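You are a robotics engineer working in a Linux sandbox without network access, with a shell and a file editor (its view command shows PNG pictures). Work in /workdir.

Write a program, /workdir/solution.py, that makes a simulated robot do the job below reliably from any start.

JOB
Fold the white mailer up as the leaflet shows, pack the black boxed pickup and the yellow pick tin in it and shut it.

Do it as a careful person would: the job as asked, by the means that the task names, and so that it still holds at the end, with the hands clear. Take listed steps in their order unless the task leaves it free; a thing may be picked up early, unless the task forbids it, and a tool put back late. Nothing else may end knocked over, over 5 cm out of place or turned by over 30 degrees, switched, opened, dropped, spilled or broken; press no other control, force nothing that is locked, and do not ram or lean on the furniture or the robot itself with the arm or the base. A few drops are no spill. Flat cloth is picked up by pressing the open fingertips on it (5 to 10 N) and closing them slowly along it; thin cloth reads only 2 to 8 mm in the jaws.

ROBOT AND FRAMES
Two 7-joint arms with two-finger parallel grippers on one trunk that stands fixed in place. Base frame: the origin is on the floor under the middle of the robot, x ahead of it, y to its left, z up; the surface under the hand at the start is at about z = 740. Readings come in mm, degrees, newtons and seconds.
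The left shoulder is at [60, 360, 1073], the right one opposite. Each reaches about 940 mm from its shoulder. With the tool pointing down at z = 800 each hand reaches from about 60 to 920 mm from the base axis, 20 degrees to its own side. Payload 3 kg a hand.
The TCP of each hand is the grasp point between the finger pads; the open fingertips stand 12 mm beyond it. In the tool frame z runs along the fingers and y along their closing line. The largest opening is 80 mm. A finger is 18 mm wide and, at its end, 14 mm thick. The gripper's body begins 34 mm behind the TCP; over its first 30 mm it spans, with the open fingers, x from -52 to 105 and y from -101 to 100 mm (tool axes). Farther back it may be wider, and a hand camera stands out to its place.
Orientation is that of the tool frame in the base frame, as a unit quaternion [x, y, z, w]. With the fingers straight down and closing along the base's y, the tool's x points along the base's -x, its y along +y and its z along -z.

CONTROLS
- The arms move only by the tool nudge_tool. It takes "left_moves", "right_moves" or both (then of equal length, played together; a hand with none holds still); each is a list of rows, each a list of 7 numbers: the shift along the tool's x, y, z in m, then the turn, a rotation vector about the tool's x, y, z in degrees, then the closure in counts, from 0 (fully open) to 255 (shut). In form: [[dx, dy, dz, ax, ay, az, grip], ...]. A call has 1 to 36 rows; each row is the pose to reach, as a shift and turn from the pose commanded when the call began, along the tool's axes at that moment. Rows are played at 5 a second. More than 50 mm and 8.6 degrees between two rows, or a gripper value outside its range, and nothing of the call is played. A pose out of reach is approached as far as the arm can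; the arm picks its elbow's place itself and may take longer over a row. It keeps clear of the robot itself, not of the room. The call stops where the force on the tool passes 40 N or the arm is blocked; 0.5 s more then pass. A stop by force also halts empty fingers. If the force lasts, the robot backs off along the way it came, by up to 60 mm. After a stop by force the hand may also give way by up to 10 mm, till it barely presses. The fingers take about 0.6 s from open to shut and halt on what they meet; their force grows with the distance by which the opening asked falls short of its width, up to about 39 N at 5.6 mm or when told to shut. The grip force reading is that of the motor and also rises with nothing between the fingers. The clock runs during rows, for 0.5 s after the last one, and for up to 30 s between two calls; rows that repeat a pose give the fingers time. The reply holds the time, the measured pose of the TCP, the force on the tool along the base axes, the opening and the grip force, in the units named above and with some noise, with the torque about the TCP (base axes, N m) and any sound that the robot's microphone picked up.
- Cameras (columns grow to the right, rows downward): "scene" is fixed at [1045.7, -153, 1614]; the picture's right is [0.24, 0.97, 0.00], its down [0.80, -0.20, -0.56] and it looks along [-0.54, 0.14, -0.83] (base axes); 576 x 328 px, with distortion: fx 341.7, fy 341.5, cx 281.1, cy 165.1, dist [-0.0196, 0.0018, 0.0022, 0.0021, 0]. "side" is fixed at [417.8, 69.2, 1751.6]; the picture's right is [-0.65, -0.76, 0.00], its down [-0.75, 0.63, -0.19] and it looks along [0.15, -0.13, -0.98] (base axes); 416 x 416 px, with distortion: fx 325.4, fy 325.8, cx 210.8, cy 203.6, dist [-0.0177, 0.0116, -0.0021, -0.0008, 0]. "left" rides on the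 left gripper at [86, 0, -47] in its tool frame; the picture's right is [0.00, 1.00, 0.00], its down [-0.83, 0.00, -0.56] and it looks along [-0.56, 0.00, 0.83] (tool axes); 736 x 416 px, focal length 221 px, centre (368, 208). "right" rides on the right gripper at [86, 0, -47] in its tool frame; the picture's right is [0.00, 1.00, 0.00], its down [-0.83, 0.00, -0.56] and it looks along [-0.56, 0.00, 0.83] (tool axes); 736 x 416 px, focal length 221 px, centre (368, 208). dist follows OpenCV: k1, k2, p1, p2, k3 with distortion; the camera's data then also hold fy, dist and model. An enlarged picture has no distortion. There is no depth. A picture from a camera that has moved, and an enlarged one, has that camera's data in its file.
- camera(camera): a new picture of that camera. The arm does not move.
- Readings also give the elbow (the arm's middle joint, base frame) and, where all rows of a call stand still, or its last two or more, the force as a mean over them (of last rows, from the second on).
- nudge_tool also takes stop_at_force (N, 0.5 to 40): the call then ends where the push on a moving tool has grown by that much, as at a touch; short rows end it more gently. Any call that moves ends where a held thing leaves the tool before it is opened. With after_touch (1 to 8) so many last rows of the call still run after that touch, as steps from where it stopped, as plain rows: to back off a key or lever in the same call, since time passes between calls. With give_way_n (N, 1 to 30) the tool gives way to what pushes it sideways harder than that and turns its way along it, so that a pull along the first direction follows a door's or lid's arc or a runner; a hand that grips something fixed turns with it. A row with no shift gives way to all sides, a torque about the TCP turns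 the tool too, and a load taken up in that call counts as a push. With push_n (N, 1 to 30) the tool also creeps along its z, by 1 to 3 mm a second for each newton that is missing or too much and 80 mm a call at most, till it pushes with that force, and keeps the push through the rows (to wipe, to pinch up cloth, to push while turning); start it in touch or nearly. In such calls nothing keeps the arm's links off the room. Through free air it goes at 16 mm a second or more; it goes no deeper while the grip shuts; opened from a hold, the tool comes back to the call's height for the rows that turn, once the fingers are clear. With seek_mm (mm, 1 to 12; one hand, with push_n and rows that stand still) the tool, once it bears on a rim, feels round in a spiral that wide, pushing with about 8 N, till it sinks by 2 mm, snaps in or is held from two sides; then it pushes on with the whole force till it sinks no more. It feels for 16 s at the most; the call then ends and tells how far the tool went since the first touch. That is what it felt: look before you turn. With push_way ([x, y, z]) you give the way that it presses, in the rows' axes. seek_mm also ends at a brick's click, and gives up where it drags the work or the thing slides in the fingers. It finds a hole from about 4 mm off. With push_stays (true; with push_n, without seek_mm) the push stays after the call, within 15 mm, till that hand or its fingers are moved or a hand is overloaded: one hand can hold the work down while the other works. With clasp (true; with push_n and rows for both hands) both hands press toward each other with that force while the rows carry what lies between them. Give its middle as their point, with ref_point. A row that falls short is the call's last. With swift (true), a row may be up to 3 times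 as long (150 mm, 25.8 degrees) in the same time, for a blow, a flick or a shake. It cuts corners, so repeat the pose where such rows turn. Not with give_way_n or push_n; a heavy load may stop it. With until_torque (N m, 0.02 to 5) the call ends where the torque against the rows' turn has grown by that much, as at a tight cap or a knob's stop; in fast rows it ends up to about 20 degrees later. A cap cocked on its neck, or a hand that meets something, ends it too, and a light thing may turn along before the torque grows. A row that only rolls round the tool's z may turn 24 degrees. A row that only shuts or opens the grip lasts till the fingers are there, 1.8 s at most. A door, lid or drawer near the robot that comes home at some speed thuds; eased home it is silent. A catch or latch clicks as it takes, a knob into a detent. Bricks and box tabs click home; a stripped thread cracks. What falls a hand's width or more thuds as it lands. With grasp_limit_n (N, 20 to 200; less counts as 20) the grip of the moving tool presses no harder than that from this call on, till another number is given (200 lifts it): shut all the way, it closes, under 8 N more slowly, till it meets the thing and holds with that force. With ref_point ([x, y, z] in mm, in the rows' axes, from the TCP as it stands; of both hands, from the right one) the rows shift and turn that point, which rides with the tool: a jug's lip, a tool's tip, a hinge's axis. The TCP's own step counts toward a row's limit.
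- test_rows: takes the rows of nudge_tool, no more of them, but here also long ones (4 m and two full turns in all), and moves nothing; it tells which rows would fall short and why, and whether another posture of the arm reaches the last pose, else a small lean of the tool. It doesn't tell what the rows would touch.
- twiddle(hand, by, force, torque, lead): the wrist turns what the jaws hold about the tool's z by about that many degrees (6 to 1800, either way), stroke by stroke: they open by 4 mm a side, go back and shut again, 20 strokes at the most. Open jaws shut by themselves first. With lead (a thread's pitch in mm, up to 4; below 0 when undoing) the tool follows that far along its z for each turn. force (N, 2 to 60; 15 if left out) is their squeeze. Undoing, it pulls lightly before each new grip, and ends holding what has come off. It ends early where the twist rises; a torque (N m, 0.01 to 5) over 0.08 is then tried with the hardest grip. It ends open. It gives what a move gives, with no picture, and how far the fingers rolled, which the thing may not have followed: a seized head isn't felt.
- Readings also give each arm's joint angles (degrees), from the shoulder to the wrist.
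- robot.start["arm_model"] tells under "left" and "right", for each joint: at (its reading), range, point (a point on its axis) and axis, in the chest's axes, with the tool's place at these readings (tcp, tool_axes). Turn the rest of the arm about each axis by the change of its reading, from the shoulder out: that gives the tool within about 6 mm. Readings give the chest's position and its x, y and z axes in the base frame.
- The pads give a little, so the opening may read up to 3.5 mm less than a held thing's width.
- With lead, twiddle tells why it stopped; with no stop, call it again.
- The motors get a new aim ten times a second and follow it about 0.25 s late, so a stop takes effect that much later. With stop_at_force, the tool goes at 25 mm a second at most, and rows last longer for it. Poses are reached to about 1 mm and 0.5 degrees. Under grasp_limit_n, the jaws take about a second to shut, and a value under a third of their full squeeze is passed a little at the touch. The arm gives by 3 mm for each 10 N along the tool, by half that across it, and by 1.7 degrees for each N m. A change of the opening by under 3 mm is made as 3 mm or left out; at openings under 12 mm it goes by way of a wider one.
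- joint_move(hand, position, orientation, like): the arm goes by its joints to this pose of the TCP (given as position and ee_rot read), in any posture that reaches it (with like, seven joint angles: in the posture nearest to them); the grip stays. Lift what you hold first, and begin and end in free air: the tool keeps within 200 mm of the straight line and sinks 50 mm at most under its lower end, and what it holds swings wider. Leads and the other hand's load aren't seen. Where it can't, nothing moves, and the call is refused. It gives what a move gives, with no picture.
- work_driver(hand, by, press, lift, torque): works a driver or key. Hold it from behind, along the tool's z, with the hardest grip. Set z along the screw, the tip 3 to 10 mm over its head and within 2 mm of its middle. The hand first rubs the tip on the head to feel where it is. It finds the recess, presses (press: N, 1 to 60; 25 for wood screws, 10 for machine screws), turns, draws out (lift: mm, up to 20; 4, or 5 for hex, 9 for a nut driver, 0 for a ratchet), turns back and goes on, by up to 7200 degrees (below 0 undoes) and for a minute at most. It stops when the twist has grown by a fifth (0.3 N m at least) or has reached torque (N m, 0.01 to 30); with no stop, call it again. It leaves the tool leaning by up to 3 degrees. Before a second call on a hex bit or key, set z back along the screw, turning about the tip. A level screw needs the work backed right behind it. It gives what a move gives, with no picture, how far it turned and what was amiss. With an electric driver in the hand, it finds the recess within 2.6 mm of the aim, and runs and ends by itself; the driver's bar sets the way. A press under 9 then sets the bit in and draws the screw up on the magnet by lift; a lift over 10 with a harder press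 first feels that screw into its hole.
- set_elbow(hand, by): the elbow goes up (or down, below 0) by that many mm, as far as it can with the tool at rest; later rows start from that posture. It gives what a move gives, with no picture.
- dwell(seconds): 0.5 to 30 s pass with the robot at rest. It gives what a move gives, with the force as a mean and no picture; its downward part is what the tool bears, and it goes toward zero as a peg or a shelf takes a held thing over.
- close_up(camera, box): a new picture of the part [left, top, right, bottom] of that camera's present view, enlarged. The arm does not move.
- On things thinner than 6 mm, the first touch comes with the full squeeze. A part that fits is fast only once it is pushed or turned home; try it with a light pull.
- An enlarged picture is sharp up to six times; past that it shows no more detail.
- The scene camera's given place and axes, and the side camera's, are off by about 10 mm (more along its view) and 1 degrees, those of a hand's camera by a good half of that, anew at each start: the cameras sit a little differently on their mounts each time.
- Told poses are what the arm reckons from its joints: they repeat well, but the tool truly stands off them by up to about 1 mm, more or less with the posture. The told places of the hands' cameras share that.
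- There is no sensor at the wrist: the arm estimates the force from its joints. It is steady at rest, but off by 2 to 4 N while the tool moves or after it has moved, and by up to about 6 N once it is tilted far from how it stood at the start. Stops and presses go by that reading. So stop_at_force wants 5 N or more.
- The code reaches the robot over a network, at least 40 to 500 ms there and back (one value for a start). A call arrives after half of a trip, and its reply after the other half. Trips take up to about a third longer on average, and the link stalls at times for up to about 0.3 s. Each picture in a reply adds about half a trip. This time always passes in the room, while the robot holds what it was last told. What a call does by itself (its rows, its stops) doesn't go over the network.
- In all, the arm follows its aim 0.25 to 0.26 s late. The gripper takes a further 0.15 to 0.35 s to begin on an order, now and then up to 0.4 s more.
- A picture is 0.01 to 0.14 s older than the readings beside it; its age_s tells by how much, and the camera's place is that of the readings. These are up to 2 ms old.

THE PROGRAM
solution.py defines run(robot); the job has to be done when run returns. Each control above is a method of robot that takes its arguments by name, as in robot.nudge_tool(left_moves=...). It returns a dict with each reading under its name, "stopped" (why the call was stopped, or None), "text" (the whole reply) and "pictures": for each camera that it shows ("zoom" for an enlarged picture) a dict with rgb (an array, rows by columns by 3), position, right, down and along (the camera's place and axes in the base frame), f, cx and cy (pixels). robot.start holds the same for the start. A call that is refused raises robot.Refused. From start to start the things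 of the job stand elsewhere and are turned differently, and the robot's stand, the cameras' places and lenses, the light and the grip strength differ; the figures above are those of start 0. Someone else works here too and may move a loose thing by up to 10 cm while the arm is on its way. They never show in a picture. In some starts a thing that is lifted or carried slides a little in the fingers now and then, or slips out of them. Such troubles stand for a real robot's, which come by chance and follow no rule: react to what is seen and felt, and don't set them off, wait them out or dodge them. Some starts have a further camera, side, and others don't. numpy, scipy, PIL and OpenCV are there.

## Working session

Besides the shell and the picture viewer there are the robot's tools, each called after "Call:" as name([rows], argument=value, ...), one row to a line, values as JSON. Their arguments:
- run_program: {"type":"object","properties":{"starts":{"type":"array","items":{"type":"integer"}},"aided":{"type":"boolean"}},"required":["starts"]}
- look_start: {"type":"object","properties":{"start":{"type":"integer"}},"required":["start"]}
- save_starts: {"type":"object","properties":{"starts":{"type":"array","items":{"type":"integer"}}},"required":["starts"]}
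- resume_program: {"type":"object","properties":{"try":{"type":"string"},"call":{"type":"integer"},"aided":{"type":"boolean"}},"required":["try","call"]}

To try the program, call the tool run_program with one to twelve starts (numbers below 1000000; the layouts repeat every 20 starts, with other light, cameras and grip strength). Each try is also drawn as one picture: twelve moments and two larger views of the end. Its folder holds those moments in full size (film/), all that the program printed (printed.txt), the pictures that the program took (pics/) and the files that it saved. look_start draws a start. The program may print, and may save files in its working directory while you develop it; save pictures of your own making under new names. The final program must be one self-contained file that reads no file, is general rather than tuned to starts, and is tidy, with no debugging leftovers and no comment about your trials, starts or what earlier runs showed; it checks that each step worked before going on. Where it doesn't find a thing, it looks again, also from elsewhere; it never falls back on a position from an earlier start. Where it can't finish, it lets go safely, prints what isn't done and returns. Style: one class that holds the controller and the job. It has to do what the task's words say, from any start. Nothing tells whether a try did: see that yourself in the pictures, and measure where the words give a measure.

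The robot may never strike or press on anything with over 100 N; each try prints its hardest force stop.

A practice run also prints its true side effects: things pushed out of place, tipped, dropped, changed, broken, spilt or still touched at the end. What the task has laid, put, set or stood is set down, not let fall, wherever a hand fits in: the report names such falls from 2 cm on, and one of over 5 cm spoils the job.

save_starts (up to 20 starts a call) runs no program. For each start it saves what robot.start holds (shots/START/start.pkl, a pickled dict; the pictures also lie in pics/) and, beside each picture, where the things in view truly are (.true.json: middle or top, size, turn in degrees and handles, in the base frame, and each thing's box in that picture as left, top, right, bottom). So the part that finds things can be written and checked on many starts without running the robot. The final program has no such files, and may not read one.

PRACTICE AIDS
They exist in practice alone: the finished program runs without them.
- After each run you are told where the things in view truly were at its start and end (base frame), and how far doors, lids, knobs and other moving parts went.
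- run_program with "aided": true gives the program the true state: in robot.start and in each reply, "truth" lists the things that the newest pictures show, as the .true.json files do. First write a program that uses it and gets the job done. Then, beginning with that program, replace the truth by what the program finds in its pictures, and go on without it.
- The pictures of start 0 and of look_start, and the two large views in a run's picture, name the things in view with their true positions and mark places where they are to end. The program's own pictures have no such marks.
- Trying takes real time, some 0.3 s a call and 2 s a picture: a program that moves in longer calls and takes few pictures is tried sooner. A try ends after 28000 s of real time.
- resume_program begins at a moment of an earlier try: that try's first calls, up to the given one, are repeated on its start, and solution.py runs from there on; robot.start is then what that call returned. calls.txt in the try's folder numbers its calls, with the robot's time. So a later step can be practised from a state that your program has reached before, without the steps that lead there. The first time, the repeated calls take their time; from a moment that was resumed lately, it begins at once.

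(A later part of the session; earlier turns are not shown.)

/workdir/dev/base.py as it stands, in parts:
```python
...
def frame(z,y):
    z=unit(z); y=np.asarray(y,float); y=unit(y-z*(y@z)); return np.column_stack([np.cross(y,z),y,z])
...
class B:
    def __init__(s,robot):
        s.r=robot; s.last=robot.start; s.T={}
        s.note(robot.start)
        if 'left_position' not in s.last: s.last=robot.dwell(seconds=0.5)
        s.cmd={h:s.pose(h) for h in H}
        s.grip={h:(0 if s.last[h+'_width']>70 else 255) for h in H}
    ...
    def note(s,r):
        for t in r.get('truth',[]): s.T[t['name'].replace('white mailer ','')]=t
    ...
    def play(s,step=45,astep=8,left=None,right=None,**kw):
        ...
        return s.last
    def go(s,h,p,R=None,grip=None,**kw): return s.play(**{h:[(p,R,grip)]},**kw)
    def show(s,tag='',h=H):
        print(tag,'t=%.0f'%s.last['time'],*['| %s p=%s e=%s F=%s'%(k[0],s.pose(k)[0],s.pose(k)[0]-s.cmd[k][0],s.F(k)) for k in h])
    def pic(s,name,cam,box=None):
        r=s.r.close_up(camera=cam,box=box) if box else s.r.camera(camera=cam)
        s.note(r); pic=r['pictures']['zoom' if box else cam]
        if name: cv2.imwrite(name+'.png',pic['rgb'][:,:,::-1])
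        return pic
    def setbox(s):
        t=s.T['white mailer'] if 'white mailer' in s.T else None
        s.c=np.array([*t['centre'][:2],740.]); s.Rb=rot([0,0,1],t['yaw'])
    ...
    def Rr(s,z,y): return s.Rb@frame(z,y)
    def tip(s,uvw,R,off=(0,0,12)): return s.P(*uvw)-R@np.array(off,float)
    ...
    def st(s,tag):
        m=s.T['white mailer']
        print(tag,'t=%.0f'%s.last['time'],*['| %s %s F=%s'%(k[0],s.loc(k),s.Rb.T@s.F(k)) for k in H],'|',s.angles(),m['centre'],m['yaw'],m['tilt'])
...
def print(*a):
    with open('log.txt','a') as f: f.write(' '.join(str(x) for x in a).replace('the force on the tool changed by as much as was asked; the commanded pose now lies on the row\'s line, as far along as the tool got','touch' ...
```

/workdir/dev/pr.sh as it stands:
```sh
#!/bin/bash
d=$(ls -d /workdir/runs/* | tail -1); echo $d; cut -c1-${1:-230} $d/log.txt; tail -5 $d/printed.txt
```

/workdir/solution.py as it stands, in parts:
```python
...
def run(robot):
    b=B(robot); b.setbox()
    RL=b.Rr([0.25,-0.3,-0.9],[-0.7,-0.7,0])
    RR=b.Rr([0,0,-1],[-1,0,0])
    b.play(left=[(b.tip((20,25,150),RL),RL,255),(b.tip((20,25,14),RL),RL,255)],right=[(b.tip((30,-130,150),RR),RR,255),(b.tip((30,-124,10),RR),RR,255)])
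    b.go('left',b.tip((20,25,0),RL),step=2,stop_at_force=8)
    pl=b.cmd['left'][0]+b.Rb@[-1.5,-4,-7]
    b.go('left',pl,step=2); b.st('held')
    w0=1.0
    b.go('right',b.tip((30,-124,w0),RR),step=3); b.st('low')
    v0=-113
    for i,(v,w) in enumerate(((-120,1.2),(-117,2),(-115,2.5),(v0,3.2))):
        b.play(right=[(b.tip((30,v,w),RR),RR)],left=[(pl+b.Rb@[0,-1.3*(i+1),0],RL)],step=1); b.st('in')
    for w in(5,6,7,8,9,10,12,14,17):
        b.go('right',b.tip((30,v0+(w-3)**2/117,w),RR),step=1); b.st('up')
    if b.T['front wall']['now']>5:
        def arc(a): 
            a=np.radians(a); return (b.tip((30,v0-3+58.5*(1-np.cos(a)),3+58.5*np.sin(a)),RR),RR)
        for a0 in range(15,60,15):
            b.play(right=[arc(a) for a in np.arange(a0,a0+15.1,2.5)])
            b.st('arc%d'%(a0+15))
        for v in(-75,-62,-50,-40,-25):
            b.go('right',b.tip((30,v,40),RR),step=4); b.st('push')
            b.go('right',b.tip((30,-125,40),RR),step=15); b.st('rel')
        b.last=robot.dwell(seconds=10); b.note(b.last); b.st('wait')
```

```bash
cd /workdir; dev/pr.sh | grep .
```

```text
/workdir/runs/011_start1
STOP stopped in row 6 (left hand): touch
held t=6 | l [20.1 25.   6.2] F=[ 2.1  2.5 16.2] | r [  30.1 -124.6   10.2] F=[ 2.  -0.2  0.8] |  [405.0, 94.0, 741.0] -86.0 0
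low t=8 | l [20.1 25.   6.2] F=[ 2.   2.2 16.6] | r [  30.2 -123.9    1.4] F=[ 2.2  0.1 -0.2] |  [405.0, 94.0, 741.0] -86.0 0
in t=9 | l [20.  24.9  6.1] F=[ 3.3  5.1 15.2] | r [  30.2 -122.     1.3] F=[ 1.4 -1.7  0.1] |  [405.0, 94.0, 741.0] -86.0 0
in t=11 | l [19.9 25.   6.1] F=[ 4.7  8.  13.9] | r [  30.2 -121.9    1.5] F=[ 0.1 -9.7  0. ] |  [405.0, 94.0, 741.0] -86.0 0
in t=12 | l [19.1 24.2  6.3] F=[ 2.9 10.6 12.4] | r [  30.2 -121.4    1.9] F=[  1.4 -12.9   0.8] |  [405.0, 94.0, 741.0] -86.0 0
STOP stopped in row 3 (left hand): the force on the tool passed its limit at 40 N (the readings are from after the stop); the commanded pose is now the measured one
in t=14 | l [19.1 23.4  6.7] F=[-0.8 -2.   0.5] | r [  31.1 -119.3    1.7] F=[-0.1  0.8 -0.7] |  [411.0, 93.0, 741.0] -85.0 0
up t=16 | l [19.  23.6  6.4] F=[-1.1 -2.2  1.5] | r [  29.9 -113.6    4.8] F=[-0.1  0.7 -0.2] |  [412.0, 93.0, 741.0] -85.0 0
up t=17 | l [19.  23.6  6.4] F=[-1.2 -2.1  1.5] | r [  30.2 -113.5    5.6] F=[-0.3  0.4  0. ] |  [412.0, 93.0, 741.0] -85.0 0
up t=18 | l [19.  23.6  6.4] F=[-1.2 -2.1  1.5] | r [  30.1 -113.6    6.4] F=[0.3 0.4 0.1] |  [412.0, 93.0, 741.0] -85.0 0
up t=19 | l [19.  23.6  6.4] F=[-0.9 -2.   1.5] | r [  30.4 -112.7    7.6] F=[ 0.9 -0.1 -0.2] |  [412.0, 93.0, 741.0] -85.0 0
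up t=20 | l [19.  23.6  6.4] F=[-1.2 -2.1  1.5] | r [  30.4 -112.9    8.8] F=[ 0.6  0.2 -0.5] |  [412.0, 93.0, 741.0] -85.0 0
up t=21 | l [19.  23.6  6.4] F=[-1.2 -2.1  1.7] | r [  30.4 -113.     9.8] F=[ 0.5  0.5 -0.6] |  [412.0, 93.0, 741.0] -85.0 0
up t=22 | l [19.  23.6  6.4] F=[-1.1 -2.2  1.6] | r [  29.9 -112.8   12. ] F=[0.4 0.6 0. ] |  [412.0, 93.0, 741.0] -85.0 0
up t=24 | l [19.  23.6  6.4] F=[-1.2 -2.2  1.6] | r [  30.  -112.5   14.1] F=[ 0.5 -0.2 -0.7] |  [412.0, 93.0, 741.0] -85.0 0
up t=25 | l [19.  23.6  6.4] F=[-1.3 -2.1  1.6] | r [  30.3 -111.4   16.4] F=[ 0.8  0.1 -0.2] |  [412.0, 93.0, 741.0] -85.0 0
```

```bash
cd /workdir; python3 - <<'E'
s=open('solution.py').read()
s=s.replace("[-1.5,-4,-7]","[-0.8,-4,-9]").replace("v0=-113","v0=-116.5").replace("((-120,1.2),(-117,2),(-115,2.5),(v0,3.2))","((-120,1.2),(v0,2))").replace("for w in(5,6,7,8,9,10,12,14,17)","for w in(4,5,6,7,8,9,10,12,14,17)").replace("v0-3+58.5","v0-1+58.5")
open('solution.py','w').write(s)
E
```

```text
(no output)
```

Call:
run_program(starts=[1], aided=true)

```text
start 1: the program ran to its end; ended at 23 s after 16 calls; force stops 0; side effects: mailer is still touched; picture: runs/012_start1/film.png
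truly, at the start (base frame, mm): white mailer middle [405.0, 94.0, 741.0], turned -86.0 degrees; black boxed pickup middle [483.0, 349.0, 749.0], turned -71.0 degrees; white mailer inside top [409.0, 94.0, 743.0], turned -86.0 degrees; yellow pick tin middle [458.0, -303.0, 748.0], turned -120.0 degrees; white mailer right back ear middle [494.0, -9.0, 741.0], turned to 0.0 degrees (shut 90.0, open 0.0); white mailer left inner wall middle [393.0, 276.0, 741.0], turned to 0.0 degrees (shut 90.0, open 0.0); white mailer right lid wing middle [577.0, 6.0, 741.0], turned to 0.0 degrees (shut 90.0, open 0.0); white mailer left back ear middle [480.0, 207.0, 741.0], turned to 0.0 degrees (shut 90.0, open 0.0); white mailer right inner wall middle [417.0, -89.0, 741.0], turned to 0.0 degrees (shut 90.0, open 0.0); white mailer left wall top middle [395.0, 244.0, 741.0], turned to 0.0 degrees (shut 90.0, open 0.0); white mailer right wall top middle [415.0, -57.0, 741.0], turned to 0.0 degrees (shut 90.0, open 0.0); white mailer left outer wall middle [397.0, 211.0, 741.0], turned to -0.0 degrees (shut 90.0, open 0.0); white mailer right outer wall middle [413.0, -24.0, 741.0], turned to -0.0 degrees (shut 90.0, open 0.0); white mailer left lid wing middle [564.0, 203.0, 741.0], turned to 0.0 degrees (shut 90.0, open 0.0); white mailer back wall middle [488.0, 99.0, 741.0], turned to -0.0 degrees (shut 90.0, open 0.0); white mailer left front ear middle [316.0, 196.0, 741.0], turned to -0.0 degrees (shut 90.0, open 0.0)
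truly, at the end (base frame, mm): white mailer middle [405.0, 94.0, 741.0], turned -86.0 degrees; black boxed pickup middle [483.0, 349.0, 749.0], turned -71.0 degrees; white mailer inside top [409.0, 94.0, 743.0], turned -86.0 degrees; yellow pick tin middle [458.0, -303.0, 748.0], turned -120.0 degrees; white mailer front wall middle [322.0, 88.0, 742.0], turned to 0.8 degrees (shut 90.0, open 0.0); white mailer back wall middle [489.0, 99.0, 742.0], turned to 0.0 degrees (shut 90.0, open 0.0); white mailer right front ear middle [331.0, -21.0, 742.0], turned to 0.0 degrees (shut 90.0, open 0.0); white mailer right outer wall middle [414.0, -24.0, 742.0], turned to 0.0 degrees (shut 90.0, open 0.0); white mailer right back ear middle [495.0, -9.0, 742.0], turned to 0.0 degrees (shut 90.0, open 0.0); white mailer left back ear middle [480.0, 208.0, 742.0], turned to 0.0 degrees (shut 90.0, open 0.0); white mailer lid middle [570.0, 105.0, 742.0], turned to -0.0 degrees (shut 90.0, open 0.0); white mailer left outer wall middle [397.0, 211.0, 742.0], turned to 0.0 degrees (shut 90.0, open 0.0); white mailer right wall top middle [416.0, -57.0, 742.0], turned to -0.0 degrees (shut 90.0, open 0.0); white mailer left front ear middle [316.0, 196.0, 742.0], turned to 0.0 degrees (shut 90.0, open 0.0); white mailer right lid wing middle [578.0, 7.0, 742.0], turned to 0.0 degrees (shut 90.0, open 0.0); white mailer right inner wall middle [418.0, -89.0, 742.0], turned to -0.0 degrees (shut 90.0, open 0.0)
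truly, parts that move: white mailer right back ear turns from 90 (shut) to 0 (open) degrees: 0 at the start, 0 to 0 on the way, 0 at the end; white mailer left inner wall turns from 90 (shut) to 0 (open) degrees: 0 at the start, 0 to 0 on the way, 0 at the end; white mailer right lid wing turns from 90 (shut) to 0 (open) degrees: 0 at the start, 0 to 0 on the way, 0 at the end; white mailer left back ear turns from 90 (shut) to 0 (open) degrees: 0 at the start, 0 to 0 on the way, 0 at the end; white mailer right inner wall turns from 90 (shut) to 0 (open) degrees: 0 at the start, 0 to 0 on the way, -0 at the end; white mailer left wall top turns from 90 (shut) to 0 (open) degrees: 0 at the start, 0 to 0 on the way, 0 at the end; white mailer right wall top turns from 90 (shut) to 0 (open) degrees: 0 at the start, 0 to 0 on the way, -0 at the end; white mailer left outer wall turns from 90 (shut) to 0 (open) degrees: -0 at the start, -0 to -0 on the way, 0 at the end
```

```bash
cd /workdir; dev/pr.sh | grep .
```

```text
/workdir/runs/012_start1
STOP stopped in row 6 (left hand): touch
held t=7 | l [20.1 25.4  6. ] F=[ 1.7  0.4 21.9] | r [  30.1 -124.7   10.2] F=[ 2.  -0.2  0.8] |  [405.0, 94.0, 741.0] -86.0 0
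low t=8 | l [20.1 25.4  6. ] F=[ 1.7  0.4 21.6] | r [  30.1 -124.6    0.9] F=[ 2.   0.2 -1. ] |  [405.0, 94.0, 741.0] -86.0 0
in t=10 | l [20.  25.3  6. ] F=[-0.7  3.  21.9] | r [  30.  -121.9    1.1] F=[ 2.7 -2.1  0.2] |  [405.0, 94.0, 741.0] -86.0 0
in t=11 | l [20.1 25.2  6. ] F=[ 0.8  5.8 20.4] | r [  30.1 -121.7    1.3] F=[ 0.4 -9.  -0.3] |  [405.0, 94.0, 741.0] -86.0 0
up t=12 | l [20.  25.4  6. ] F=[ 0.5  6.  20.4] | r [  30.6 -121.1    2.4] F=[  2.2 -10.2  -0.5] | FW=1.2 [405.0, 94.0, 741.0] -86.0 0
up t=13 | l [20.  25.4  6. ] F=[ 0.6  5.9 20.8] | r [  30.5 -121.4    4.1] F=[ 1.4 -9.9 -1.2] | FW=2.8 [405.0, 94.0, 741.0] -86.0 0
up t=14 | l [20.  25.5  6. ] F=[ 0.5  6.1 20.4] | r [  30.5 -121.3    5.1] F=[ 1.5 -9.6 -1.8] | FW=3.5 [405.0, 94.0, 741.0] -86.0 0
up t=15 | l [20.  25.5  6. ] F=[ 0.5  6.1 20.4] | r [  30.5 -121.2    5.6] F=[ 1.6 -9.5 -1.8] | FW=4.2 [405.0, 94.0, 741.0] -86.0 0
up t=16 | l [20.  25.5  6. ] F=[ 0.4  6.  20.7] | r [  30.5 -121.     6.6] F=[ 1.7 -9.4 -2.1] | FW=5.3 [405.0, 94.0, 741.0] -86.0 0
up t=18 | l [20.  25.4  6. ] F=[ 0.3  5.5 21.2] | r [  29.9 -116.6    8.8] F=[ 1.6 -0.2  0.1] | FW=0.8 [405.0, 94.0, 741.0] -86.0 0
up t=18 | l [20.  25.4  6. ] F=[ 0.4  5.7 20.9] | r [  30.2 -116.5    9.9] F=[ 1.5  0.4 -0.7] | FW=0.8 [405.0, 94.0, 741.0] -86.0 0
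up t=20 | l [20.  25.3  6. ] F=[ 0.1  5.4 21.6] | r [  30.2 -116.2   12.1] F=[ 1.2  0.6 -0.3] | FW=0.8 [405.0, 94.0, 741.0] -86.0 0
up t=21 | l [20.  25.3  6. ] F=[ 0.4  5.4 21. ] | r [  30.3 -116.3   14. ] F=[ 1.1  1.1 -0.6] | FW=0.8 [405.0, 94.0, 741.0] -86.0 0
up t=22 | l [19.9 25.3  6. ] F=[ 0.6  5.4 21. ] | r [  29.7 -115.7   17.4] F=[ 1.2  1.6 -0.7] | FW=0.8 [405.0, 94.0, 741.0] -86.0 0
```

```bash
cd /workdir; cat dev/base.py > solution.py; cat >> solution.py <<'E'
def run(robot):
    b=B(robot); b.setbox()
    RL=b.Rr([0.25,-0.3,-0.9],[-0.7,-0.7,0])
    RR=b.Rr([0,0,-1],[-1,0,0])
    b.play(left=[(b.tip((20,10,150),RL),RL,255),(b.tip((20,10,14),RL),RL,255)],right=[(b.tip((30,-130,150),RR),RR,255),(b.tip((30,-124,10),RR),RR,255)])
    b.go('left',b.tip((20,10,0),RL),step=2,stop_at_force=8)
    pl=b.cmd['left'][0]+b.Rb@[-0.8,-4,-9]
    b.go('left',pl,step=2); b.st('held')
    off=(-8.7,0,11.6)
    for lean in(0,4):
        RR=b.Rr([0,-np.tan(np.radians(lean)),-1],[-1,0,0])
        T=lambda v,w:(b.tip((30,v,w),RR,off),RR)
        b.play(right=[T(-115,10),T(-115,0.9)],step=3); b.st('low')
        v0=-104
        b.play(right=[T(-112.5,0.9),T(v0,2.4)],left=[(pl,RL),(pl+b.Rb@[0,-5,-2],RL)],step=1); b.st('in')
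        for w in(4,6,8,10,12,14,17,20):
            b.play(right=[T(v0+(w-2)**2/117,w)],step=0.7); b.st('up')
            if w>6 and b.T['front wall']['now']<2: break
        b.go('left',pl,step=2)
        if b.T['front wall']['now']>5: break
    else: return
    def arc(a): 
        a=np.radians(a); return T(v0-4+58.5*(1-np.cos(a)),2+58.5*np.sin(a))
    for a0 in range(20,60,15):
        b.play(right=[arc(a) for a in np.arange(a0,a0+15.1,2.5)])
        b.st('arc%d'%(a0+15))
    for v in(-66,-54,-42,-30,-15):
        b.play(right=[T(v,40)],step=4); b.st('push')
        b.play(right=[T(-115,40)],step=15); b.st('rel')
    b.last=robot.dwell(seconds=10); b.note(b.last); b.st('wait')
E
```

```text
(no output)
```

Call:
run_program(starts=[1], aided=true)

```text
start 1: the program ran to its end; ended at 31 s after 16 calls; force stops 1, the hardest at 46 N; side effects: none; picture: runs/013_start1/film.png
truly, at the start (base frame, mm): white mailer middle [405.0, 94.0, 741.0], turned -86.0 degrees; black boxed pickup middle [483.0, 349.0, 749.0], turned -71.0 degrees; white mailer inside top [409.0, 94.0, 743.0], turned -86.0 degrees; yellow pick tin middle [458.0, -303.0, 748.0], turned -120.0 degrees; white mailer right back ear middle [494.0, -9.0, 741.0], turned to 0.0 degrees (shut 90.0, open 0.0); white mailer left inner wall middle [393.0, 276.0, 741.0], turned to 0.0 degrees (shut 90.0, open 0.0); white mailer right lid wing middle [577.0, 6.0, 741.0], turned to 0.0 degrees (shut 90.0, open 0.0); white mailer left back ear middle [480.0, 207.0, 741.0], turned to 0.0 degrees (shut 90.0, open 0.0); white mailer right inner wall middle [417.0, -89.0, 741.0], turned to 0.0 degrees (shut 90.0, open 0.0); white mailer left wall top middle [395.0, 244.0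, 741.0], turned to 0.0 degrees (shut 90.0, open 0.0); white mailer right wall top middle [415.0, -57.0, 741.0], turned to 0.0 degrees (shut 90.0, open 0.0); white mailer left outer wall middle [397.0, 211.0, 741.0], turned to -0.0 degrees (shut 90.0, open 0.0); white mailer right outer wall middle [413.0, -24.0, 741.0], turned to -0.0 degrees (shut 90.0, open 0.0); white mailer left lid wing middle [564.0, 203.0, 741.0], turned to 0.0 degrees (shut 90.0, open 0.0); white mailer back wall middle [488.0, 99.0, 741.0], turned to -0.0 degrees (shut 90.0, open 0.0); white mailer left front ear middle [316.0, 196.0, 741.0], turned to -0.0 degrees (shut 90.0, open 0.0)
truly, at the end (base frame, mm): white mailer middle [414.0, 93.0, 742.0], turned -86.0 degrees; black boxed pickup middle [483.0, 349.0, 749.0], turned -71.0 degrees; white mailer inside top [418.0, 93.0, 743.0], turned -86.0 degrees; yellow pick tin middle [458.0, -303.0, 748.0], turned -120.0 degrees; white mailer front wall middle [331.0, 86.0, 742.0], turned to 0.5 degrees (shut 90.0, open 0.0); white mailer back wall middle [497.0, 99.0, 741.0], turned to -0.0 degrees (shut 90.0, open 0.0); white mailer right front ear middle [340.0, -22.0, 742.0], turned to 0.0 degrees (shut 90.0, open 0.0); white mailer right outer wall middle [423.0, -25.0, 742.0], turned to 0.0 degrees (shut 90.0, open 0.0); white mailer right back ear middle [504.0, -10.0, 742.0], turned to 0.0 degrees (shut 90.0, open 0.0); white mailer left outer wall middle [405.0, 210.0, 742.0], turned to 0.0 degrees (shut 90.0, open 0.0); white mailer right wall top middle [425.0, -58.0, 742.0], turned to 0.0 degrees (shut 90.0, open 0.0); white mailer left front ear middle [324.0, 195.0, 742.0], turned to 0.0 degrees (shut 90.0, open 0.0); white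 mailer left back ear middle [488.0, 207.0, 742.0], turned to 0.1 degrees (shut 90.0, open 0.0); white mailer lid middle [579.0, 105.0, 742.0], turned to 0.0 degrees (shut 90.0, open 0.0); white mailer left wall top middle [403.0, 243.0, 742.0], turned to -0.0 degrees (shut 90.0, open 0.0); white mailer right inner wall middle [427.0, -90.0, 742.0], turned to 0.0 degrees (shut 90.0, open 0.0)
truly, parts that move: white mailer right back ear turns from 90 (shut) to 0 (open) degrees: 0 at the start, 0 to 0 on the way, 0 at the end; white mailer left inner wall turns from 90 (shut) to 0 (open) degrees: 0 at the start, 0 to 0 on the way, 0 at the end; white mailer right lid wing turns from 90 (shut) to 0 (open) degrees: 0 at the start, 0 to 0 on the way, 0 at the end; white mailer left back ear turns from 90 (shut) to 0 (open) degrees: 0 at the start, 0 to 0.1 on the way, 0.1 at the end; white mailer right inner wall turns from 90 (shut) to 0 (open) degrees: 0 at the start, 0 to 0 on the way, 0 at the end; white mailer left wall top turns from 90 (shut) to 0 (open) degrees: 0 at the start, 0 to 0 on the way, -0 at the end; white mailer right wall top turns from 90 (shut) to 0 (open) degrees: 0 at the start, 0 to 0 on the way, 0 at the end; white mailer left outer wall turns from 90 (shut) to 0 (open) degrees: -0 at the start, -0 to -0 on the way, 0 at the end
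```

```bash
cd /workdir; dev/pr.sh | grep .
```

```text
/workdir/runs/013_start1
STOP stopped in row 7 (left hand): touch
held t=9 | l [19.9 10.7  5.9] F=[-2.9  0.3 22.7] | r [  30.1 -124.5   10. ] F=[2.2 1.  0.8] |  [405.0, 94.0, 741.0] -86.0 0
low t=11 | l [19.9 10.8  5.9] F=[-3.   0.4 22.7] | r [  30.3 -124.1    0.9] F=[2.1 0.1 0.2] |  [405.0, 94.0, 741.0] -86.0 0
in t=14 | l [19.9 10.7  5.9] F=[ 0.3 10.9 24. ] | r [  30.  -121.5    0.5] F=[  4.3 -20.2   1.4] |  [405.0, 94.0, 741.0] -86.0 0
up t=15 | l [19.9 10.7  5.9] F=[ 0.4 10.9 23.9] | r [  29.9 -121.4    1.6] F=[  3.8 -20.3  -0.6] | FW=1.1 [405.0, 94.0, 741.0] -86.0 0
up t=16 | l [19.9 10.8  5.9] F=[ 0.3 10.9 23.9] | r [  29.9 -121.4    3.4] F=[  3.2 -20.2  -0.9] | FW=2.9 [405.0, 94.0, 741.0] -86.0 0
up t=17 | l [19.9 10.8  5.9] F=[ 0.2 10.9 24. ] | r [  30.1 -121.1    5.9] F=[  2.5 -19.1  -0.8] | FW=5.3 [405.0, 94.0, 741.0] -86.0 0
STOP stopped in row 3 (left hand): the force on the tool passed its limit at 46 N (the readings are from after the stop); the commanded pose is now the measured one
up t=19 | l [19.  11.1  6.4] F=[0.2 0.2 1.4] | r [  29.4 -119.9    7.9] F=[ 1.5  0.6 -0.5] | FW=0.6 [407.0, 92.0, 741.0] -86.0 0
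low t=22 | l [19.6 16.2  8.4] F=[-1.2 -1.6 -1.9] | r [  30.1 -124.4    0.8] F=[2.4 1.8 0.2] | FW=0.6 [407.0, 92.0, 742.0] -86.0 0
in t=26 | l [19.3 11.   6.4] F=[-0.3 -0.2 -0.9] | r [  29.5 -113.2    2. ] F=[2.1 0.7 0.3] | FW=0.5 [414.0, 93.0, 742.0] -86.0 0
up t=27 | l [19.4 11.2  6.3] F=[-0.4 -0.3 -0.7] | r [  29.5 -113.1    4.4] F=[ 1.7  1.1 -0.3] | FW=0.5 [414.0, 93.0, 741.0] -86.0 0
up t=28 | l [19.4 11.2  6.3] F=[-0.3 -0.3 -0.7] | r [  29.8 -113.     5.9] F=[ 2.5  1.2 -0.5] | FW=0.5 [414.0, 93.0, 741.0] -86.0 0
up t=29 | l [19.4 11.2  6.3] F=[-0.5 -0.2 -0.7] | r [  30.  -112.8    8.4] F=[ 2.3  1.4 -0.4] | FW=0.5 [414.0, 93.0, 741.0] -86.0 0
```

```bash
cd /workdir; cat dev/base.py > solution.py; cat >> solution.py <<'E'
def run(robot):
    b=B(robot); b.setbox()
    RL=b.Rr([0.25,-0.3,-0.9],[-0.7,-0.7,0])
    RR=b.Rr([0,0,-1],[-1,0,0])
    off=(-8.7,0,11.6)
    b.play(left=[(b.tip((20,15,150),RL),RL,255),(b.tip((20,15,14),RL),RL,255)],right=[(b.tip((30,-130,150),RR),RR,255),(b.tip((30,-124,20),RR),RR,255)])
    for lean,ws in((0,(5,6,6.5,7,7.5,8,8.5,9,10,12)),(6,(5,7,9,11,14)),(-4,(6,8,10,12,15)),(0,(16,))):
        print('lean',lean)
        b.setbox()
        b.go('left',b.tip((20,15,12),RL))
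        b.go('left',b.tip((20,15,0),RL),step=2,stop_at_force=8)
        pl=b.cmd['left'][0]+b.Rb@[-0.8,-4,-9]
        RR=b.Rr([0,-np.tan(np.radians(lean)),-1],[-1,0,0])
        w0=0.7+max(0,-lean)*0.3
        T=lambda v,w:(b.tip((30,v,w),RR,off),RR)
        b.play(right=[T(-115,10),T(-115,w0)],left=[(pl,RL),(pl,RL)],step=3); b.st('low')
        v0=-107
        b.play(right=[T(-112.5,w0),T(v0,w0+1.2)],left=[(pl,RL),(pl+b.Rb@[0,-3,-1],RL)],step=1); b.st('in')
        for w in ws:
            b.play(right=[T(v0+(w-2)**2/117,w)],step=1); b.st('up')
            if w>6 and b.T['front wall']['now']<2: break
            if lean==0 and w==7: b.pic('z','right',[300,120,436,200])
        b.play(right=[T(-125,w)],left=[(pl+[0,0,15],RL)],step=3); b.st('rel')
E
```

```text
(no output)
```

Call:
run_program(starts=[17], aided=true)

```text
start 17: the program ran to its end; ended at 54 s after 29 calls; force stops 2, the hardest at 70 N; side effects: none; picture: runs/014_start17/film.png
truly, at the start (base frame, mm): white mailer middle [438.0, 10.0, 741.0], turned -70.0 degrees; black boxed pickup middle [510.0, 244.0, 749.0], turned 70.0 degrees; white mailer inside top [441.0, 11.0, 743.0], turned -70.0 degrees; yellow pick tin middle [519.0, -376.0, 748.0], turned -80.0 degrees; white mailer right inner wall middle [499.0, -163.0, 741.0], turned to 0.0 degrees (shut 90.0, open 0.0); white mailer right wall top middle [488.0, -132.0, 741.0], turned to 0.0 degrees (shut 90.0, open 0.0); white mailer right outer wall middle [477.0, -101.0, 741.0], turned to -0.0 degrees (shut 90.0, open 0.0); white mailer right front ear middle [396.0, -120.0, 741.0], turned to -0.0 degrees (shut 90.0, open 0.0); white mailer right back ear middle [551.0, -65.0, 741.0], turned to 0.0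 degrees (shut 90.0, open 0.0); white mailer left lid wing middle [561.0, 158.0, 741.0], turned to 0.0 degrees (shut 90.0, open 0.0); white mailer right lid wing middle [627.0, -27.0, 741.0], turned to 0.0 degrees (shut 90.0, open 0.0); white mailer left back ear middle [479.0, 140.0, 741.0], turned to 0.0 degrees (shut 90.0, open 0.0); white mailer front wall middle [359.0, -18.0, 741.0], turned to 0.0 degrees (shut 90.0, open 0.0); white mailer back wall middle [516.0, 38.0, 741.0], turned to -0.0 degrees (shut 90.0, open 0.0); white mailer left inner wall middle [376.0, 183.0, 741.0], turned to 0.0 degrees (shut 90.0, open 0.0); white mailer left wall top middle [387.0, 152.0, 741.0], turned to 0.0 degrees (shut 90.0, open 0.0)
truly, at the end (base frame, mm): white mailer middle [439.0, 10.0, 742.0], turned -70.0 degrees; black boxed pickup middle [510.0, 244.0, 749.0], turned 70.0 degrees; white mailer inside top [443.0, 11.0, 743.0], turned -70.0 degrees; yellow pick tin middle [519.0, -376.0, 748.0], turned -80.0 degrees; white mailer front wall middle [361.0, -18.0, 742.0], turned to 0.5 degrees (shut 90.0, open 0.0); white mailer back wall middle [518.0, 39.0, 741.0], turned to -0.0 degrees (shut 90.0, open 0.0); white mailer right front ear middle [399.0, -120.0, 742.0], turned to 0.0 degrees (shut 90.0, open 0.0); white mailer right outer wall middle [479.0, -101.0, 742.0], turned to 0.0 degrees (shut 90.0, open 0.0); white mailer right back ear middle [553.0, -64.0, 742.0], turned to 0.0 degrees (shut 90.0, open 0.0); white mailer right wall top middle [491.0, -132.0, 742.0], turned to -0.0 degrees (shut 90.0, open 0.0); white mailer left outer wall middle [399.0, 121.0, 742.0], turned to 0.0 degrees (shut 90.0, open 0.0); white mailer left back ear middle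 [479.0, 140.0, 742.0], turned to 0.0 degrees (shut 90.0, open 0.0); white mailer lid middle [595.0, 67.0, 742.0], turned to 0.0 degrees (shut 90.0, open 0.0); white mailer left front ear middle [325.0, 84.0, 742.0], turned to 0.0 degrees (shut 90.0, open 0.0); white mailer right inner wall middle [502.0, -162.0, 742.0], turned to -0.0 degrees (shut 90.0, open 0.0); white mailer right lid wing middle [629.0, -26.0, 742.0], turned to 0.0 degrees (shut 90.0, open 0.0)
truly, parts that move: white mailer right inner wall turns from 90 (shut) to 0 (open) degrees: 0 at the start, 0 to 0 on the way, -0 at the end; white mailer right wall top turns from 90 (shut) to 0 (open) degrees: 0 at the start, 0 to 0 on the way, -0 at the end; white mailer right outer wall turns from 90 (shut) to 0 (open) degrees: -0 at the start, -0 to -0 on the way, 0 at the end; white mailer right front ear turns from 90 (shut) to 0 (open) degrees: -0 at the start, -0 to -0 on the way, 0 at the end; white mailer right back ear turns from 90 (shut) to 0 (open) degrees: 0 at the start, 0 to 0 on the way, 0 at the end; white mailer left lid wing turns from 90 (shut) to 0 (open) degrees: 0 at the start, 0 to 0 on the way, 0 at the end; white mailer right lid wing turns from 90 (shut) to 0 (open) degrees: 0 at the start, 0 to 0 on the way, 0 at the end; white mailer left back ear turns from 90 (shut) to 0 (open) degrees: 0 at the start, 0 to 0 on the way, 0 at the end
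```

```bash
cd /workdir; dev/pr.sh | grep . | sed 's/| l [^|]*|/|/'
```

```text
/workdir/runs/014_start17
lean 0
STOP stopped in row 5 (left hand): touch
low t=8 | r [  29.9 -124.4    0.2] F=[-0.2 -0.   1.2] |  [438.0, 9.0, 741.0] -70.0 0
STOP stopped in row 9 (left hand): the force on the tool passed its limit at 40 N (the readings are from after the stop); the commanded pose is now the measured one
in t=10 | r [  30.  -121.8    0.3] F=[ 1.5  0.5 -1. ] |  [439.0, 10.0, 741.0] -70.0 0
up t=13 | r [  30.  -116.2    4.1] F=[ 0.4  1.2 -0.7] |  [442.0, 10.0, 741.0] -70.0 0
up t=14 | r [  30.3 -116.3    5.2] F=[-0.3  1.6 -0.4] |  [442.0, 10.0, 741.0] -70.0 0
up t=14 | r [  29.1 -115.5    6. ] F=[-0.2  1.1 -0.4] |  [442.0, 10.0, 741.0] -70.0 0
rel t=16 | r [  29.8 -133.4    5.9] F=[ 1.5 -0.1  0.3] |  [442.0, 10.0, 742.0] -70.0 0
lean 6
STOP stopped in row 5 (left hand): touch
low t=22 | r [  29.7 -124.2    1.4] F=[ 0.9 -0.7  1.6] |  [442.0, 10.0, 741.0] -70.0 0
STOP stopped in row 9 (left hand): the arm was blocked (hand on something outside); the commanded pose is now the measured one
in t=25 | r [  30.2 -121.5    1.3] F=[-0.9 -1.6  0.5] |  [442.0, 11.0, 741.0] -70.0 0
up t=26 | r [  30.2 -121.4    1.2] F=[-0.9 -1.6  0.4] |  [442.0, 11.0, 741.0] -70.0 0
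up t=28 | r [  30.1 -121.     2.6] F=[-0.8 -2.6  0.3] |  [443.0, 10.0, 741.0] -70.0 0
rel t=30 | r [  30.1 -138.7    3.3] F=[ 1.  -0.2  1.2] |  [443.0, 10.0, 742.0] -70.0 0
lean -4
STOP stopped in row 5 (left hand): touch
low t=34 | r [  30.1 -129.4    0.3] F=[ 2.7 -2.4 11.6] |  [443.0, 10.0, 741.0] -70.0 0
STOP stopped in row 7 (right hand): the force on the tool passed its limit at 70 N (the readings are from after the stop); the commanded pose is now the measured one
in t=36 | r [  30.4 -124.5    0.6] F=[ 1.3 -0.4  0. ] |  [442.0, 11.0, 741.0] -70.0 0
up t=38 | r [  30.1 -117.3    5.2] F=[ 0.8 -0.5 -1. ] |  [443.0, 11.0, 741.0] -70.0 0
up t=40 | r [  29.4 -116.5    5.8] F=[ 0.9 -0.7 -1.2] |  [443.0, 11.0, 741.0] -70.0 0
rel t=42 | r [  30.4 -135.2    7.2] F=[-0.8  0.6 -0.3] |  [443.0, 11.0, 742.0] -70.0 0
lean 0
STOP stopped in row 5 (left hand): touch
low t=46 | r [  30.  -125.4    0.5] F=[-1.1  0.2  0.5] |  [443.0, 11.0, 741.0] -70.0 0
in t=48 | r [  30.1 -122.     1. ] F=[  1.1 -10.8  -0.5] |  [443.0, 11.0, 741.0] -70.0 0
up t=52 | r [  30.3 -115.6   15.4] F=[ 0.6 -0.   0.3] | FW=0.5 [443.0, 11.0, 741.0] -70.0 0
rel t=54 | r [  30.1 -135.2   15.8] F=[1.1 0.7 1. ] | FW=0.5 [439.0, 10.0, 742.0] -70.0 0
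```

```bash
cd /workdir
python3 - <<'E'
s=open('dev/base.py').read()
s=s.replace("s.r=robot; s.last=robot.start; s.T={}","s.r=robot; s.last=robot.start; s.T={}; s.rec=[]")
s=s.replace("    def go(s,h","    def keep(s,tag=''):\n        s.rec.append((tag,dict(s.cmd),{k:v for k,v in s.last.items() if k not in('text','pictures')})); pickle.dump(s.rec,open('rec.pkl','wb'))\n    def go(s,h")
open('dev/base.py','w').write(s)
E
cat dev/base.py > solution.py; cat >> solution.py <<'E'
def run(robot):
    b=B(robot); b.setbox()
    b.go('left',[450,500,1050])
    for k,(P,z,y) in enumerate([((400,-200),(0,0,-1),(0,1,0)),((400,-200),(0,0,-1),(-1,0,0)),((560,-250),(0,0.3,-1),(1,0,0)),((330,-150),(-0.2,0.3,-1),(0,1,0))]):
        R=frame(z,y); P=np.array([*P,740.])-R@[0,0,12]
        b.go('right',P+[0,0,80],R,255); b.go('right',P+[0,0,14]); b.keep(('free',k))
        b.go('right',P+[0,0,-3],step=2,stop_at_force=6); b.keep(('touch',k))
        p=b.cmd['right'][0]
        for d in [(0,0,-2),(0,0,-5),(2,0,-5),(-3,0,-5),(0,0,-5),(0,2.5,-5),(0,-2.5,-5),(0,0,-5),(0,0,-2),(0,0,3)]:
            b.play(right=[(p+d,R)]*3,step=2); b.keep(('p',k)); b.show(str(d),['right'])
        b.go('right',P+[0,0,80])
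E
```

```text
(no output)
```

Call:
run_program(starts=[1], aided=true)

```text
start 1: the program ran to its end; ended at 93 s after 58 calls; force stops 1, the hardest at 40 N; side effects: none; picture: runs/015_start1/film.png
truly, at the start (base frame, mm): white mailer middle [405.0, 94.0, 741.0], turned -86.0 degrees; black boxed pickup middle [483.0, 349.0, 749.0], turned -71.0 degrees; white mailer inside top [409.0, 94.0, 743.0], turned -86.0 degrees; yellow pick tin middle [458.0, -303.0, 748.0], turned -120.0 degrees; white mailer right back ear middle [494.0, -9.0, 741.0], turned to 0.0 degrees (shut 90.0, open 0.0); white mailer left inner wall middle [393.0, 276.0, 741.0], turned to 0.0 degrees (shut 90.0, open 0.0); white mailer right lid wing middle [577.0, 6.0, 741.0], turned to 0.0 degrees (shut 90.0, open 0.0); white mailer left back ear middle [480.0, 207.0, 741.0], turned to 0.0 degrees (shut 90.0, open 0.0); white mailer right inner wall middle [417.0, -89.0, 741.0], turned to 0.0 degrees (shut 90.0, open 0.0); white mailer left wall top middle [395.0, 244.0, 741.0], turned to 0.0 degrees (shut 90.0, open 0.0); white mailer right wall top middle [415.0, -57.0, 741.0], turned to 0.0 degrees (shut 90.0, open 0.0); white mailer left outer wall middle [397.0, 211.0, 741.0], turned to -0.0 degrees (shut 90.0, open 0.0); white mailer right outer wall middle [413.0, -24.0, 741.0], turned to -0.0 degrees (shut 90.0, open 0.0); white mailer left lid wing middle [564.0, 203.0, 741.0], turned to 0.0 degrees (shut 90.0, open 0.0); white mailer back wall middle [488.0, 99.0, 741.0], turned to -0.0 degrees (shut 90.0, open 0.0); white mailer left front ear middle [316.0, 196.0, 741.0], turned to -0.0 degrees (shut 90.0, open 0.0)
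truly, at the end (base frame, mm): white mailer middle [405.0, 94.0, 741.0], turned -86.0 degrees; black boxed pickup middle [483.0, 349.0, 749.0], turned -71.0 degrees; white mailer inside top [409.0, 94.0, 743.0], turned -86.0 degrees; yellow pick tin middle [458.0, -303.0, 748.0], turned -120.0 degrees; white mailer right inner wall middle [417.0, -89.0, 741.0], turned to 0.0 degrees (shut 90.0, open 0.0); white mailer right wall top middle [415.0, -57.0, 741.0], turned to 0.0 degrees (shut 90.0, open 0.0); white mailer right back ear middle [494.0, -9.0, 741.0], turned to 0.0 degrees (shut 90.0, open 0.0); white mailer right lid wing middle [577.0, 6.0, 741.0], turned to 0.0 degrees (shut 90.0, open 0.0); white mailer right outer wall middle [413.0, -24.0, 741.0], turned to -0.0 degrees (shut 90.0, open 0.0); white mailer right front ear middle [330.0, -20.0, 741.0], turned to -0.0 degrees (shut 90.0, open 0.0); white mailer back wall middle [488.0, 99.0, 741.0], turned to -0.0 degrees (shut 90.0, open 0.0); white mailer lid middle [570.0, 105.0, 741.0], turned to -0.0 degrees (shut 90.0, open 0.0); mailer leaflet middle [843.0, 5.0, 873.0], turned -92.0 degrees; white mailer left inner wall middle [393.0, 276.0, 741.0], turned to 0.0 degrees (shut 90.0, open 0.0); white mailer tuck flap middle [648.0, 110.0, 741.0], turned to -0.0 degrees (shut 90.0, open 0.0); white mailer left wall top middle [395.0, 244.0, 741.0], turned to 0.0 degrees (shut 90.0, open 0.0)
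truly, parts that move: white mailer right back ear turns from 90 (shut) to 0 (open) degrees: 0 at the start, 0 to 0 on the way, 0 at the end; white mailer left inner wall turns from 90 (shut) to 0 (open) degrees: 0 at the start, 0 to 0 on the way, 0 at the end; white mailer right lid wing turns from 90 (shut) to 0 (open) degrees: 0 at the start, 0 to 0 on the way, 0 at the end; white mailer left back ear turns from 90 (shut) to 0 (open) degrees: 0 at the start, 0 to 0 on the way, 0 at the end; white mailer right inner wall turns from 90 (shut) to 0 (open) degrees: 0 at the start, 0 to 0 on the way, 0 at the end; white mailer left wall top turns from 90 (shut) to 0 (open) degrees: 0 at the start, 0 to 0 on the way, 0 at the end; white mailer right wall top turns from 90 (shut) to 0 (open) degrees: 0 at the start, 0 to 0 on the way, 0 at the end; white mailer left outer wall turns from 90 (shut) to 0 (open) degrees: -0 at the start, -0 to -0 on the way, -0 at the end
```

```bash
cd /workdir; cat > dev/kin.py <<'E'
import numpy as np,pickle
from scipy.spatial.transform import Rotation as Rot
class Arm:
    def __init__(s,m,chest=(0,0,1073)):
        s.at=np.array(m['at']); s.pt=np.array(m['point'])+chest; s.ax=np.array(m['axis']); s.ax/=np.linalg.norm(s.ax,axis=1)[:,None]
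        s.tcp=np.array(m['tcp'])+chest; s.R=Rot.from_matrix(np.array(m['tool_axes']).T).as_matrix(); s.rng=np.array(m['range'])
    def fk(s,q):
        R=np.eye(3); t=np.zeros(3); P=[];A=[]
        for i in range(7):
            P.append(R@s.pt[i]+t); A.append(R@s.ax[i])
            k=s.ax[i]; a=np.radians(q[i]-s.at[i]); K=np.array([[0,-k[2],k[1]],[k[2],0,-k[0]],[-k[1],k[0],0]])
            Ri=np.eye(3)+np.sin(a)*K+(1-np.cos(a))*K@K
            t=t+R@(s.pt[i]-Ri@s.pt[i]); R=R@Ri
        return R@s.tcp+t,R@s.R,np.array(P),np.array(A)
    def jac(s,q,off=(0,0,0)):
        p,R,P,A=s.fk(q); x=p+R@np.array(off,float)
        return np.vstack([np.cross(A,x-P).T,A.T])
E
cat > dev/fitk.py <<'E'
import sys,glob; sys.path.insert(0,'/workdir/dev')
from kin import *
from scipy.optimize import nnls
np.set_printoptions(precision=2,suppress=True,linewidth=160)
rec=pickle.load(open(sorted(glob.glob('/workdir/runs/*/rec.pkl'))[-1],'rb'))
arm=Arm(pickle.load(open('/workdir/shots/1/start.pkl','rb'))['arm_model']['right'])
A=[];y=[];T=[]
for tag,cmd,r in rec:
    if tag[0]!='p': continue
    p,R=cmd['right']; pm=np.array(r['right_position']); Rm=Rot.from_quat(r['right_ee_rot']).as_matrix()
    F=np.array(r.get('right_mean force',r['right_force'])); M=np.array(r['right_ft_torque'])
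    J=arm.jac(r['right_joint angles']); tau=J[:3].T@F/1000+J[3:].T@M
    e=pm-p; er=Rot.from_matrix(Rm@R.T).as_rotvec(degrees=True)
    A.append(np.hstack([J[:3]*tau,F[:,None]*0+np.diag(F)[:, :]])); y.append(e); T.append((tag[1],e,er,F,M))
A=np.vstack(A); y=np.concatenate(y)
for cols in (list(range(7)),list(range(10))):
    c,res=nnls(A[:,cols],y); print(c[7:],1/np.maximum(c[:7],1e-9),res/np.sqrt(len(y)))
for t in T[:20]: print(*t)
E
python3 dev/fitk.py; grep STOP runs/015*/log.txt
```

```text
[] [2.79e+01 1.00e+09 1.00e+09 3.97e+01 1.00e+09 1.00e+09 1.00e+09] 62.68628495907072
[1.24 0.   0.  ] [2.78e+01 1.00e+09 1.00e+09 4.34e+01 1.00e+09 1.00e+09 1.00e+09] 62.66390378298678
0 [0. 0. 2.] [0. 0. 0.] [-0.46 -2.83  5.94] [ 0.21  0.02 -0.04]
0 [0. 0. 5.] [0. 0. 0.] [-2.47 -4.02 14.61] [ 0.19  0.06 -0.06]
0 [-2.  0.  5.] [0. 0. 0.] [-5.19 -3.2  15.25] [ 0.19  0.03 -0.09]
0 [2.9 0.  5. ] [ 0.   -0.34  0.  ] [ 5.47 -4.02 12.09] [ 0.08  0.1  -0.03]
0 [-0.1  0.   5. ] [0. 0. 0.] [-2.22 -3.76 14.34] [ 0.11  0.13 -0.07]
0 [-0.1 -2.5  5. ] [-0.11  0.    0.  ] [ -0.92 -10.4   15.  ] [0.12 0.1  0.02]
0 [-0.1  2.5  5. ] [ 0.11 -0.11  0.  ] [-1.06  4.43 12.57] [ 0.14  0.17 -0.18]
0 [-0.1  0.   5. ] [0. 0. 0.] [-2.21 -2.73 14.13] [ 0.13  0.12 -0.05]
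0 [0. 0. 2.] [0. 0. 0.] [-0.39 -2.78  5.58] [ 0.14  0.09 -0.06]
0 [-0.2  0.1 -0.5] [0. 0. 0.] [ 0.91 -2.26 -0.01] [ 0.21  0.16 -0.08]
1 [0.1 0.  1.3] [0. 0. 0.] [-1.2  -2.42  6.38] [ 0.11 -0.06  0.06]
1 [0.1 0.  4.3] [0. 0. 0.] [-3.49 -3.67 15.29] [ 0.11 -0.03  0.06]
1 [-1.8  0.   4.3] [0.   0.16 0.  ] [-9.17 -4.5  17.11] [ 0.13 -0.05  0.04]
1 [3.1 0.  4.3] [ 0.08 -0.08  0.  ] [ 4.53 -3.65 12.92] [0.1  0.02 0.12]
1 [0.1 0.  4.3] [0. 0. 0.] [-3.52 -3.65 15.2 ] [ 0.11 -0.02  0.06]
1 [ 0.1 -2.5  4.3] [-0.08  0.08  0.  ] [-4.6  -9.37 16.34] [ 0.14 -0.04  0.12]
1 [0.1 2.5 4.3] [0.   0.   0.08] [-5.04  3.06 14.59] [ 0.11 -0.02 -0.02]
1 [0.1 0.  4.3] [0.   0.   0.08] [-3.54 -3.7  15.19] [ 0.11 -0.03  0.09]
1 [0.1 0.  1.3] [0.   0.   0.08] [-1.41 -2.47  6.34] [ 0.13 -0.05  0.07]
1 [ 0.1 -0.1 -0.9] [-0.08  0.08  0.  ] [-0.45 -1.6  -0.47] [ 0.17 -0.1  -0.1 ]
STOP stopped in row 9 (right hand): touch
STOP stopped in row 9 (right hand): the force on the tool passed its limit at 40 N (the readings are from after the stop); the commanded pose is now the measured one
```

```bash
cd /workdir; python3 - <<'E'
import pickle,numpy as np
np.set_printoptions(precision=1,suppress=True,linewidth=160)
rec=pickle.load(open('runs/015_start1/rec.pkl','rb'))
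for tag,cmd,r in rec:
    if tag[1]>=2: print(tag,cmd['right'][0],np.array(r['right_position'])-cmd['right'][0],r['right_force'],r['right_joint angles'] if tag[0]!='p' else '',r['stopped'])
print([k for k in r])
E
```

```text
('free', 2) [ 560.  -253.4  765.5] [-5.9  1.7 41.1] [0.9, -2.0, -1.2] [-74.7, 88.4, 77.6, 130.4, -88.0, 65.6, -208.7] None
('touch', 2) [ 560.  -253.4  748.5] [-6.2  2.1 40.8] [1.3, 0.2, -2.8] [-74.4, 89.7, 75.6, 129.8, -90.1, 64.8, -208.8] None
('p', 2) [ 560.  -253.4  746.5] [-6.3  1.8 41.1] [1.5, -0.1, -2.4]  None
('p', 2) [ 560.  -253.4  743.5] [-6.4  1.8 41.2] [1.1, 0.4, -2.1]  None
('p', 2) [ 562.  -253.4  743.5] [-7.7  3.4 39.6] [0.7, 0.7, -1.9]  None
('p', 2) [ 557.  -253.4  743.5] [-6.2  2.8 40.5] [1.0, -0.2, -1.2]  None
('p', 2) [ 560.  -253.4  743.5] [-6.5  2.4 41.4] [0.4, 0.6, -0.5]  None
('p', 2) [ 560.  -250.9  743.5] [-6.   2.3 40.7] [1.6, 0.0, -0.9]  None
('p', 2) [ 560.  -255.9  743.5] [-5.4  1.3 41.8] [1.4, -0.5, -1.0]  None
('p', 2) [ 560.  -253.4  743.5] [-4.8  1.1 41.5] [1.9, -0.7, -1.3]  None
('p', 2) [ 560.  -253.4  746.5] [-4.7  1.4 42.1] [0.8, -0.5, -1.8]  None
('p', 2) [ 560.  -253.4  751.5] [-4.7  1.5 41.6] [0.5, -0.3, -1.4]  None
('free', 3) [ 332.3 -153.4  765.3] [201.  -88.5  44.6] [0.4, -0.5, -0.6] [-76.2, 88.4, 77.6, 134.2, -89.4, 65.6, -207.8] None
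('touch', 3) [ 332.3 -153.4  748.3] [196.1 -86.6  45.8] [-0.3, 0.4, -0.4] [-73.9, 81.3, 73.2, 134.4, -87.1, 57.4, -207.5] None
('p', 3) [ 332.3 -153.4  746.3] [196.2 -86.6  45.9] [0.4, -0.2, -0.7]  None
('p', 3) [ 332.3 -153.4  743.3] [195.1 -86.5  46.2] [1.0, -0.2, -0.6]  None
('p', 3) [ 334.3 -153.4  743.3] [192.5 -88.1  46.1] [1.0, -0.5, -0.1]  None
('p', 3) [ 329.3 -153.4  743.3] [197.6 -83.4  46. ] [1.8, -0.2, -0.8]  None
('p', 3) [ 332.3 -153.4  743.3] [195.2 -86.3  46.1] [0.5, -0.7, -1.2]  None
('p', 3) [ 332.3 -150.9  743.3] [197.  -88.8  45.5] [-0.2, -1.3, -1.1]  None
('p', 3) [ 332.3 -155.9  743.3] [192.6 -83.4  46.3] [0.1, -1.3, -0.9]  None
('p', 3) [ 332.3 -153.4  743.3] [195.4 -85.6  46.4] [0.5, -0.8, -0.2]  None
('p', 3) [ 332.3 -153.4  746.3] [195.6 -86.   46. ] [0.5, -0.5, -0.8]  None
('p', 3) [ 332.3 -153.4  751.3] [196.7 -86.3  45.4] [1.0, 0.0, -1.4]  None
['stopped', 'time', 'left_position', 'left_ee_rot', 'left_force', 'left_mean force', 'left_ft_torque', 'left_width', 'left_grip_force', 'left_joint angles', 'left_elbow', 'right_position', 'right_ee_rot', 'right_force', 'right_mean force', 'right_ft_torque', 'right_width', 'right_grip_force', 'right_joint angles', 'right_elbow', "right joints allow a turn about the tool's z of", 'chest position', 'chest axes', 'stops so far', 'truth']
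```

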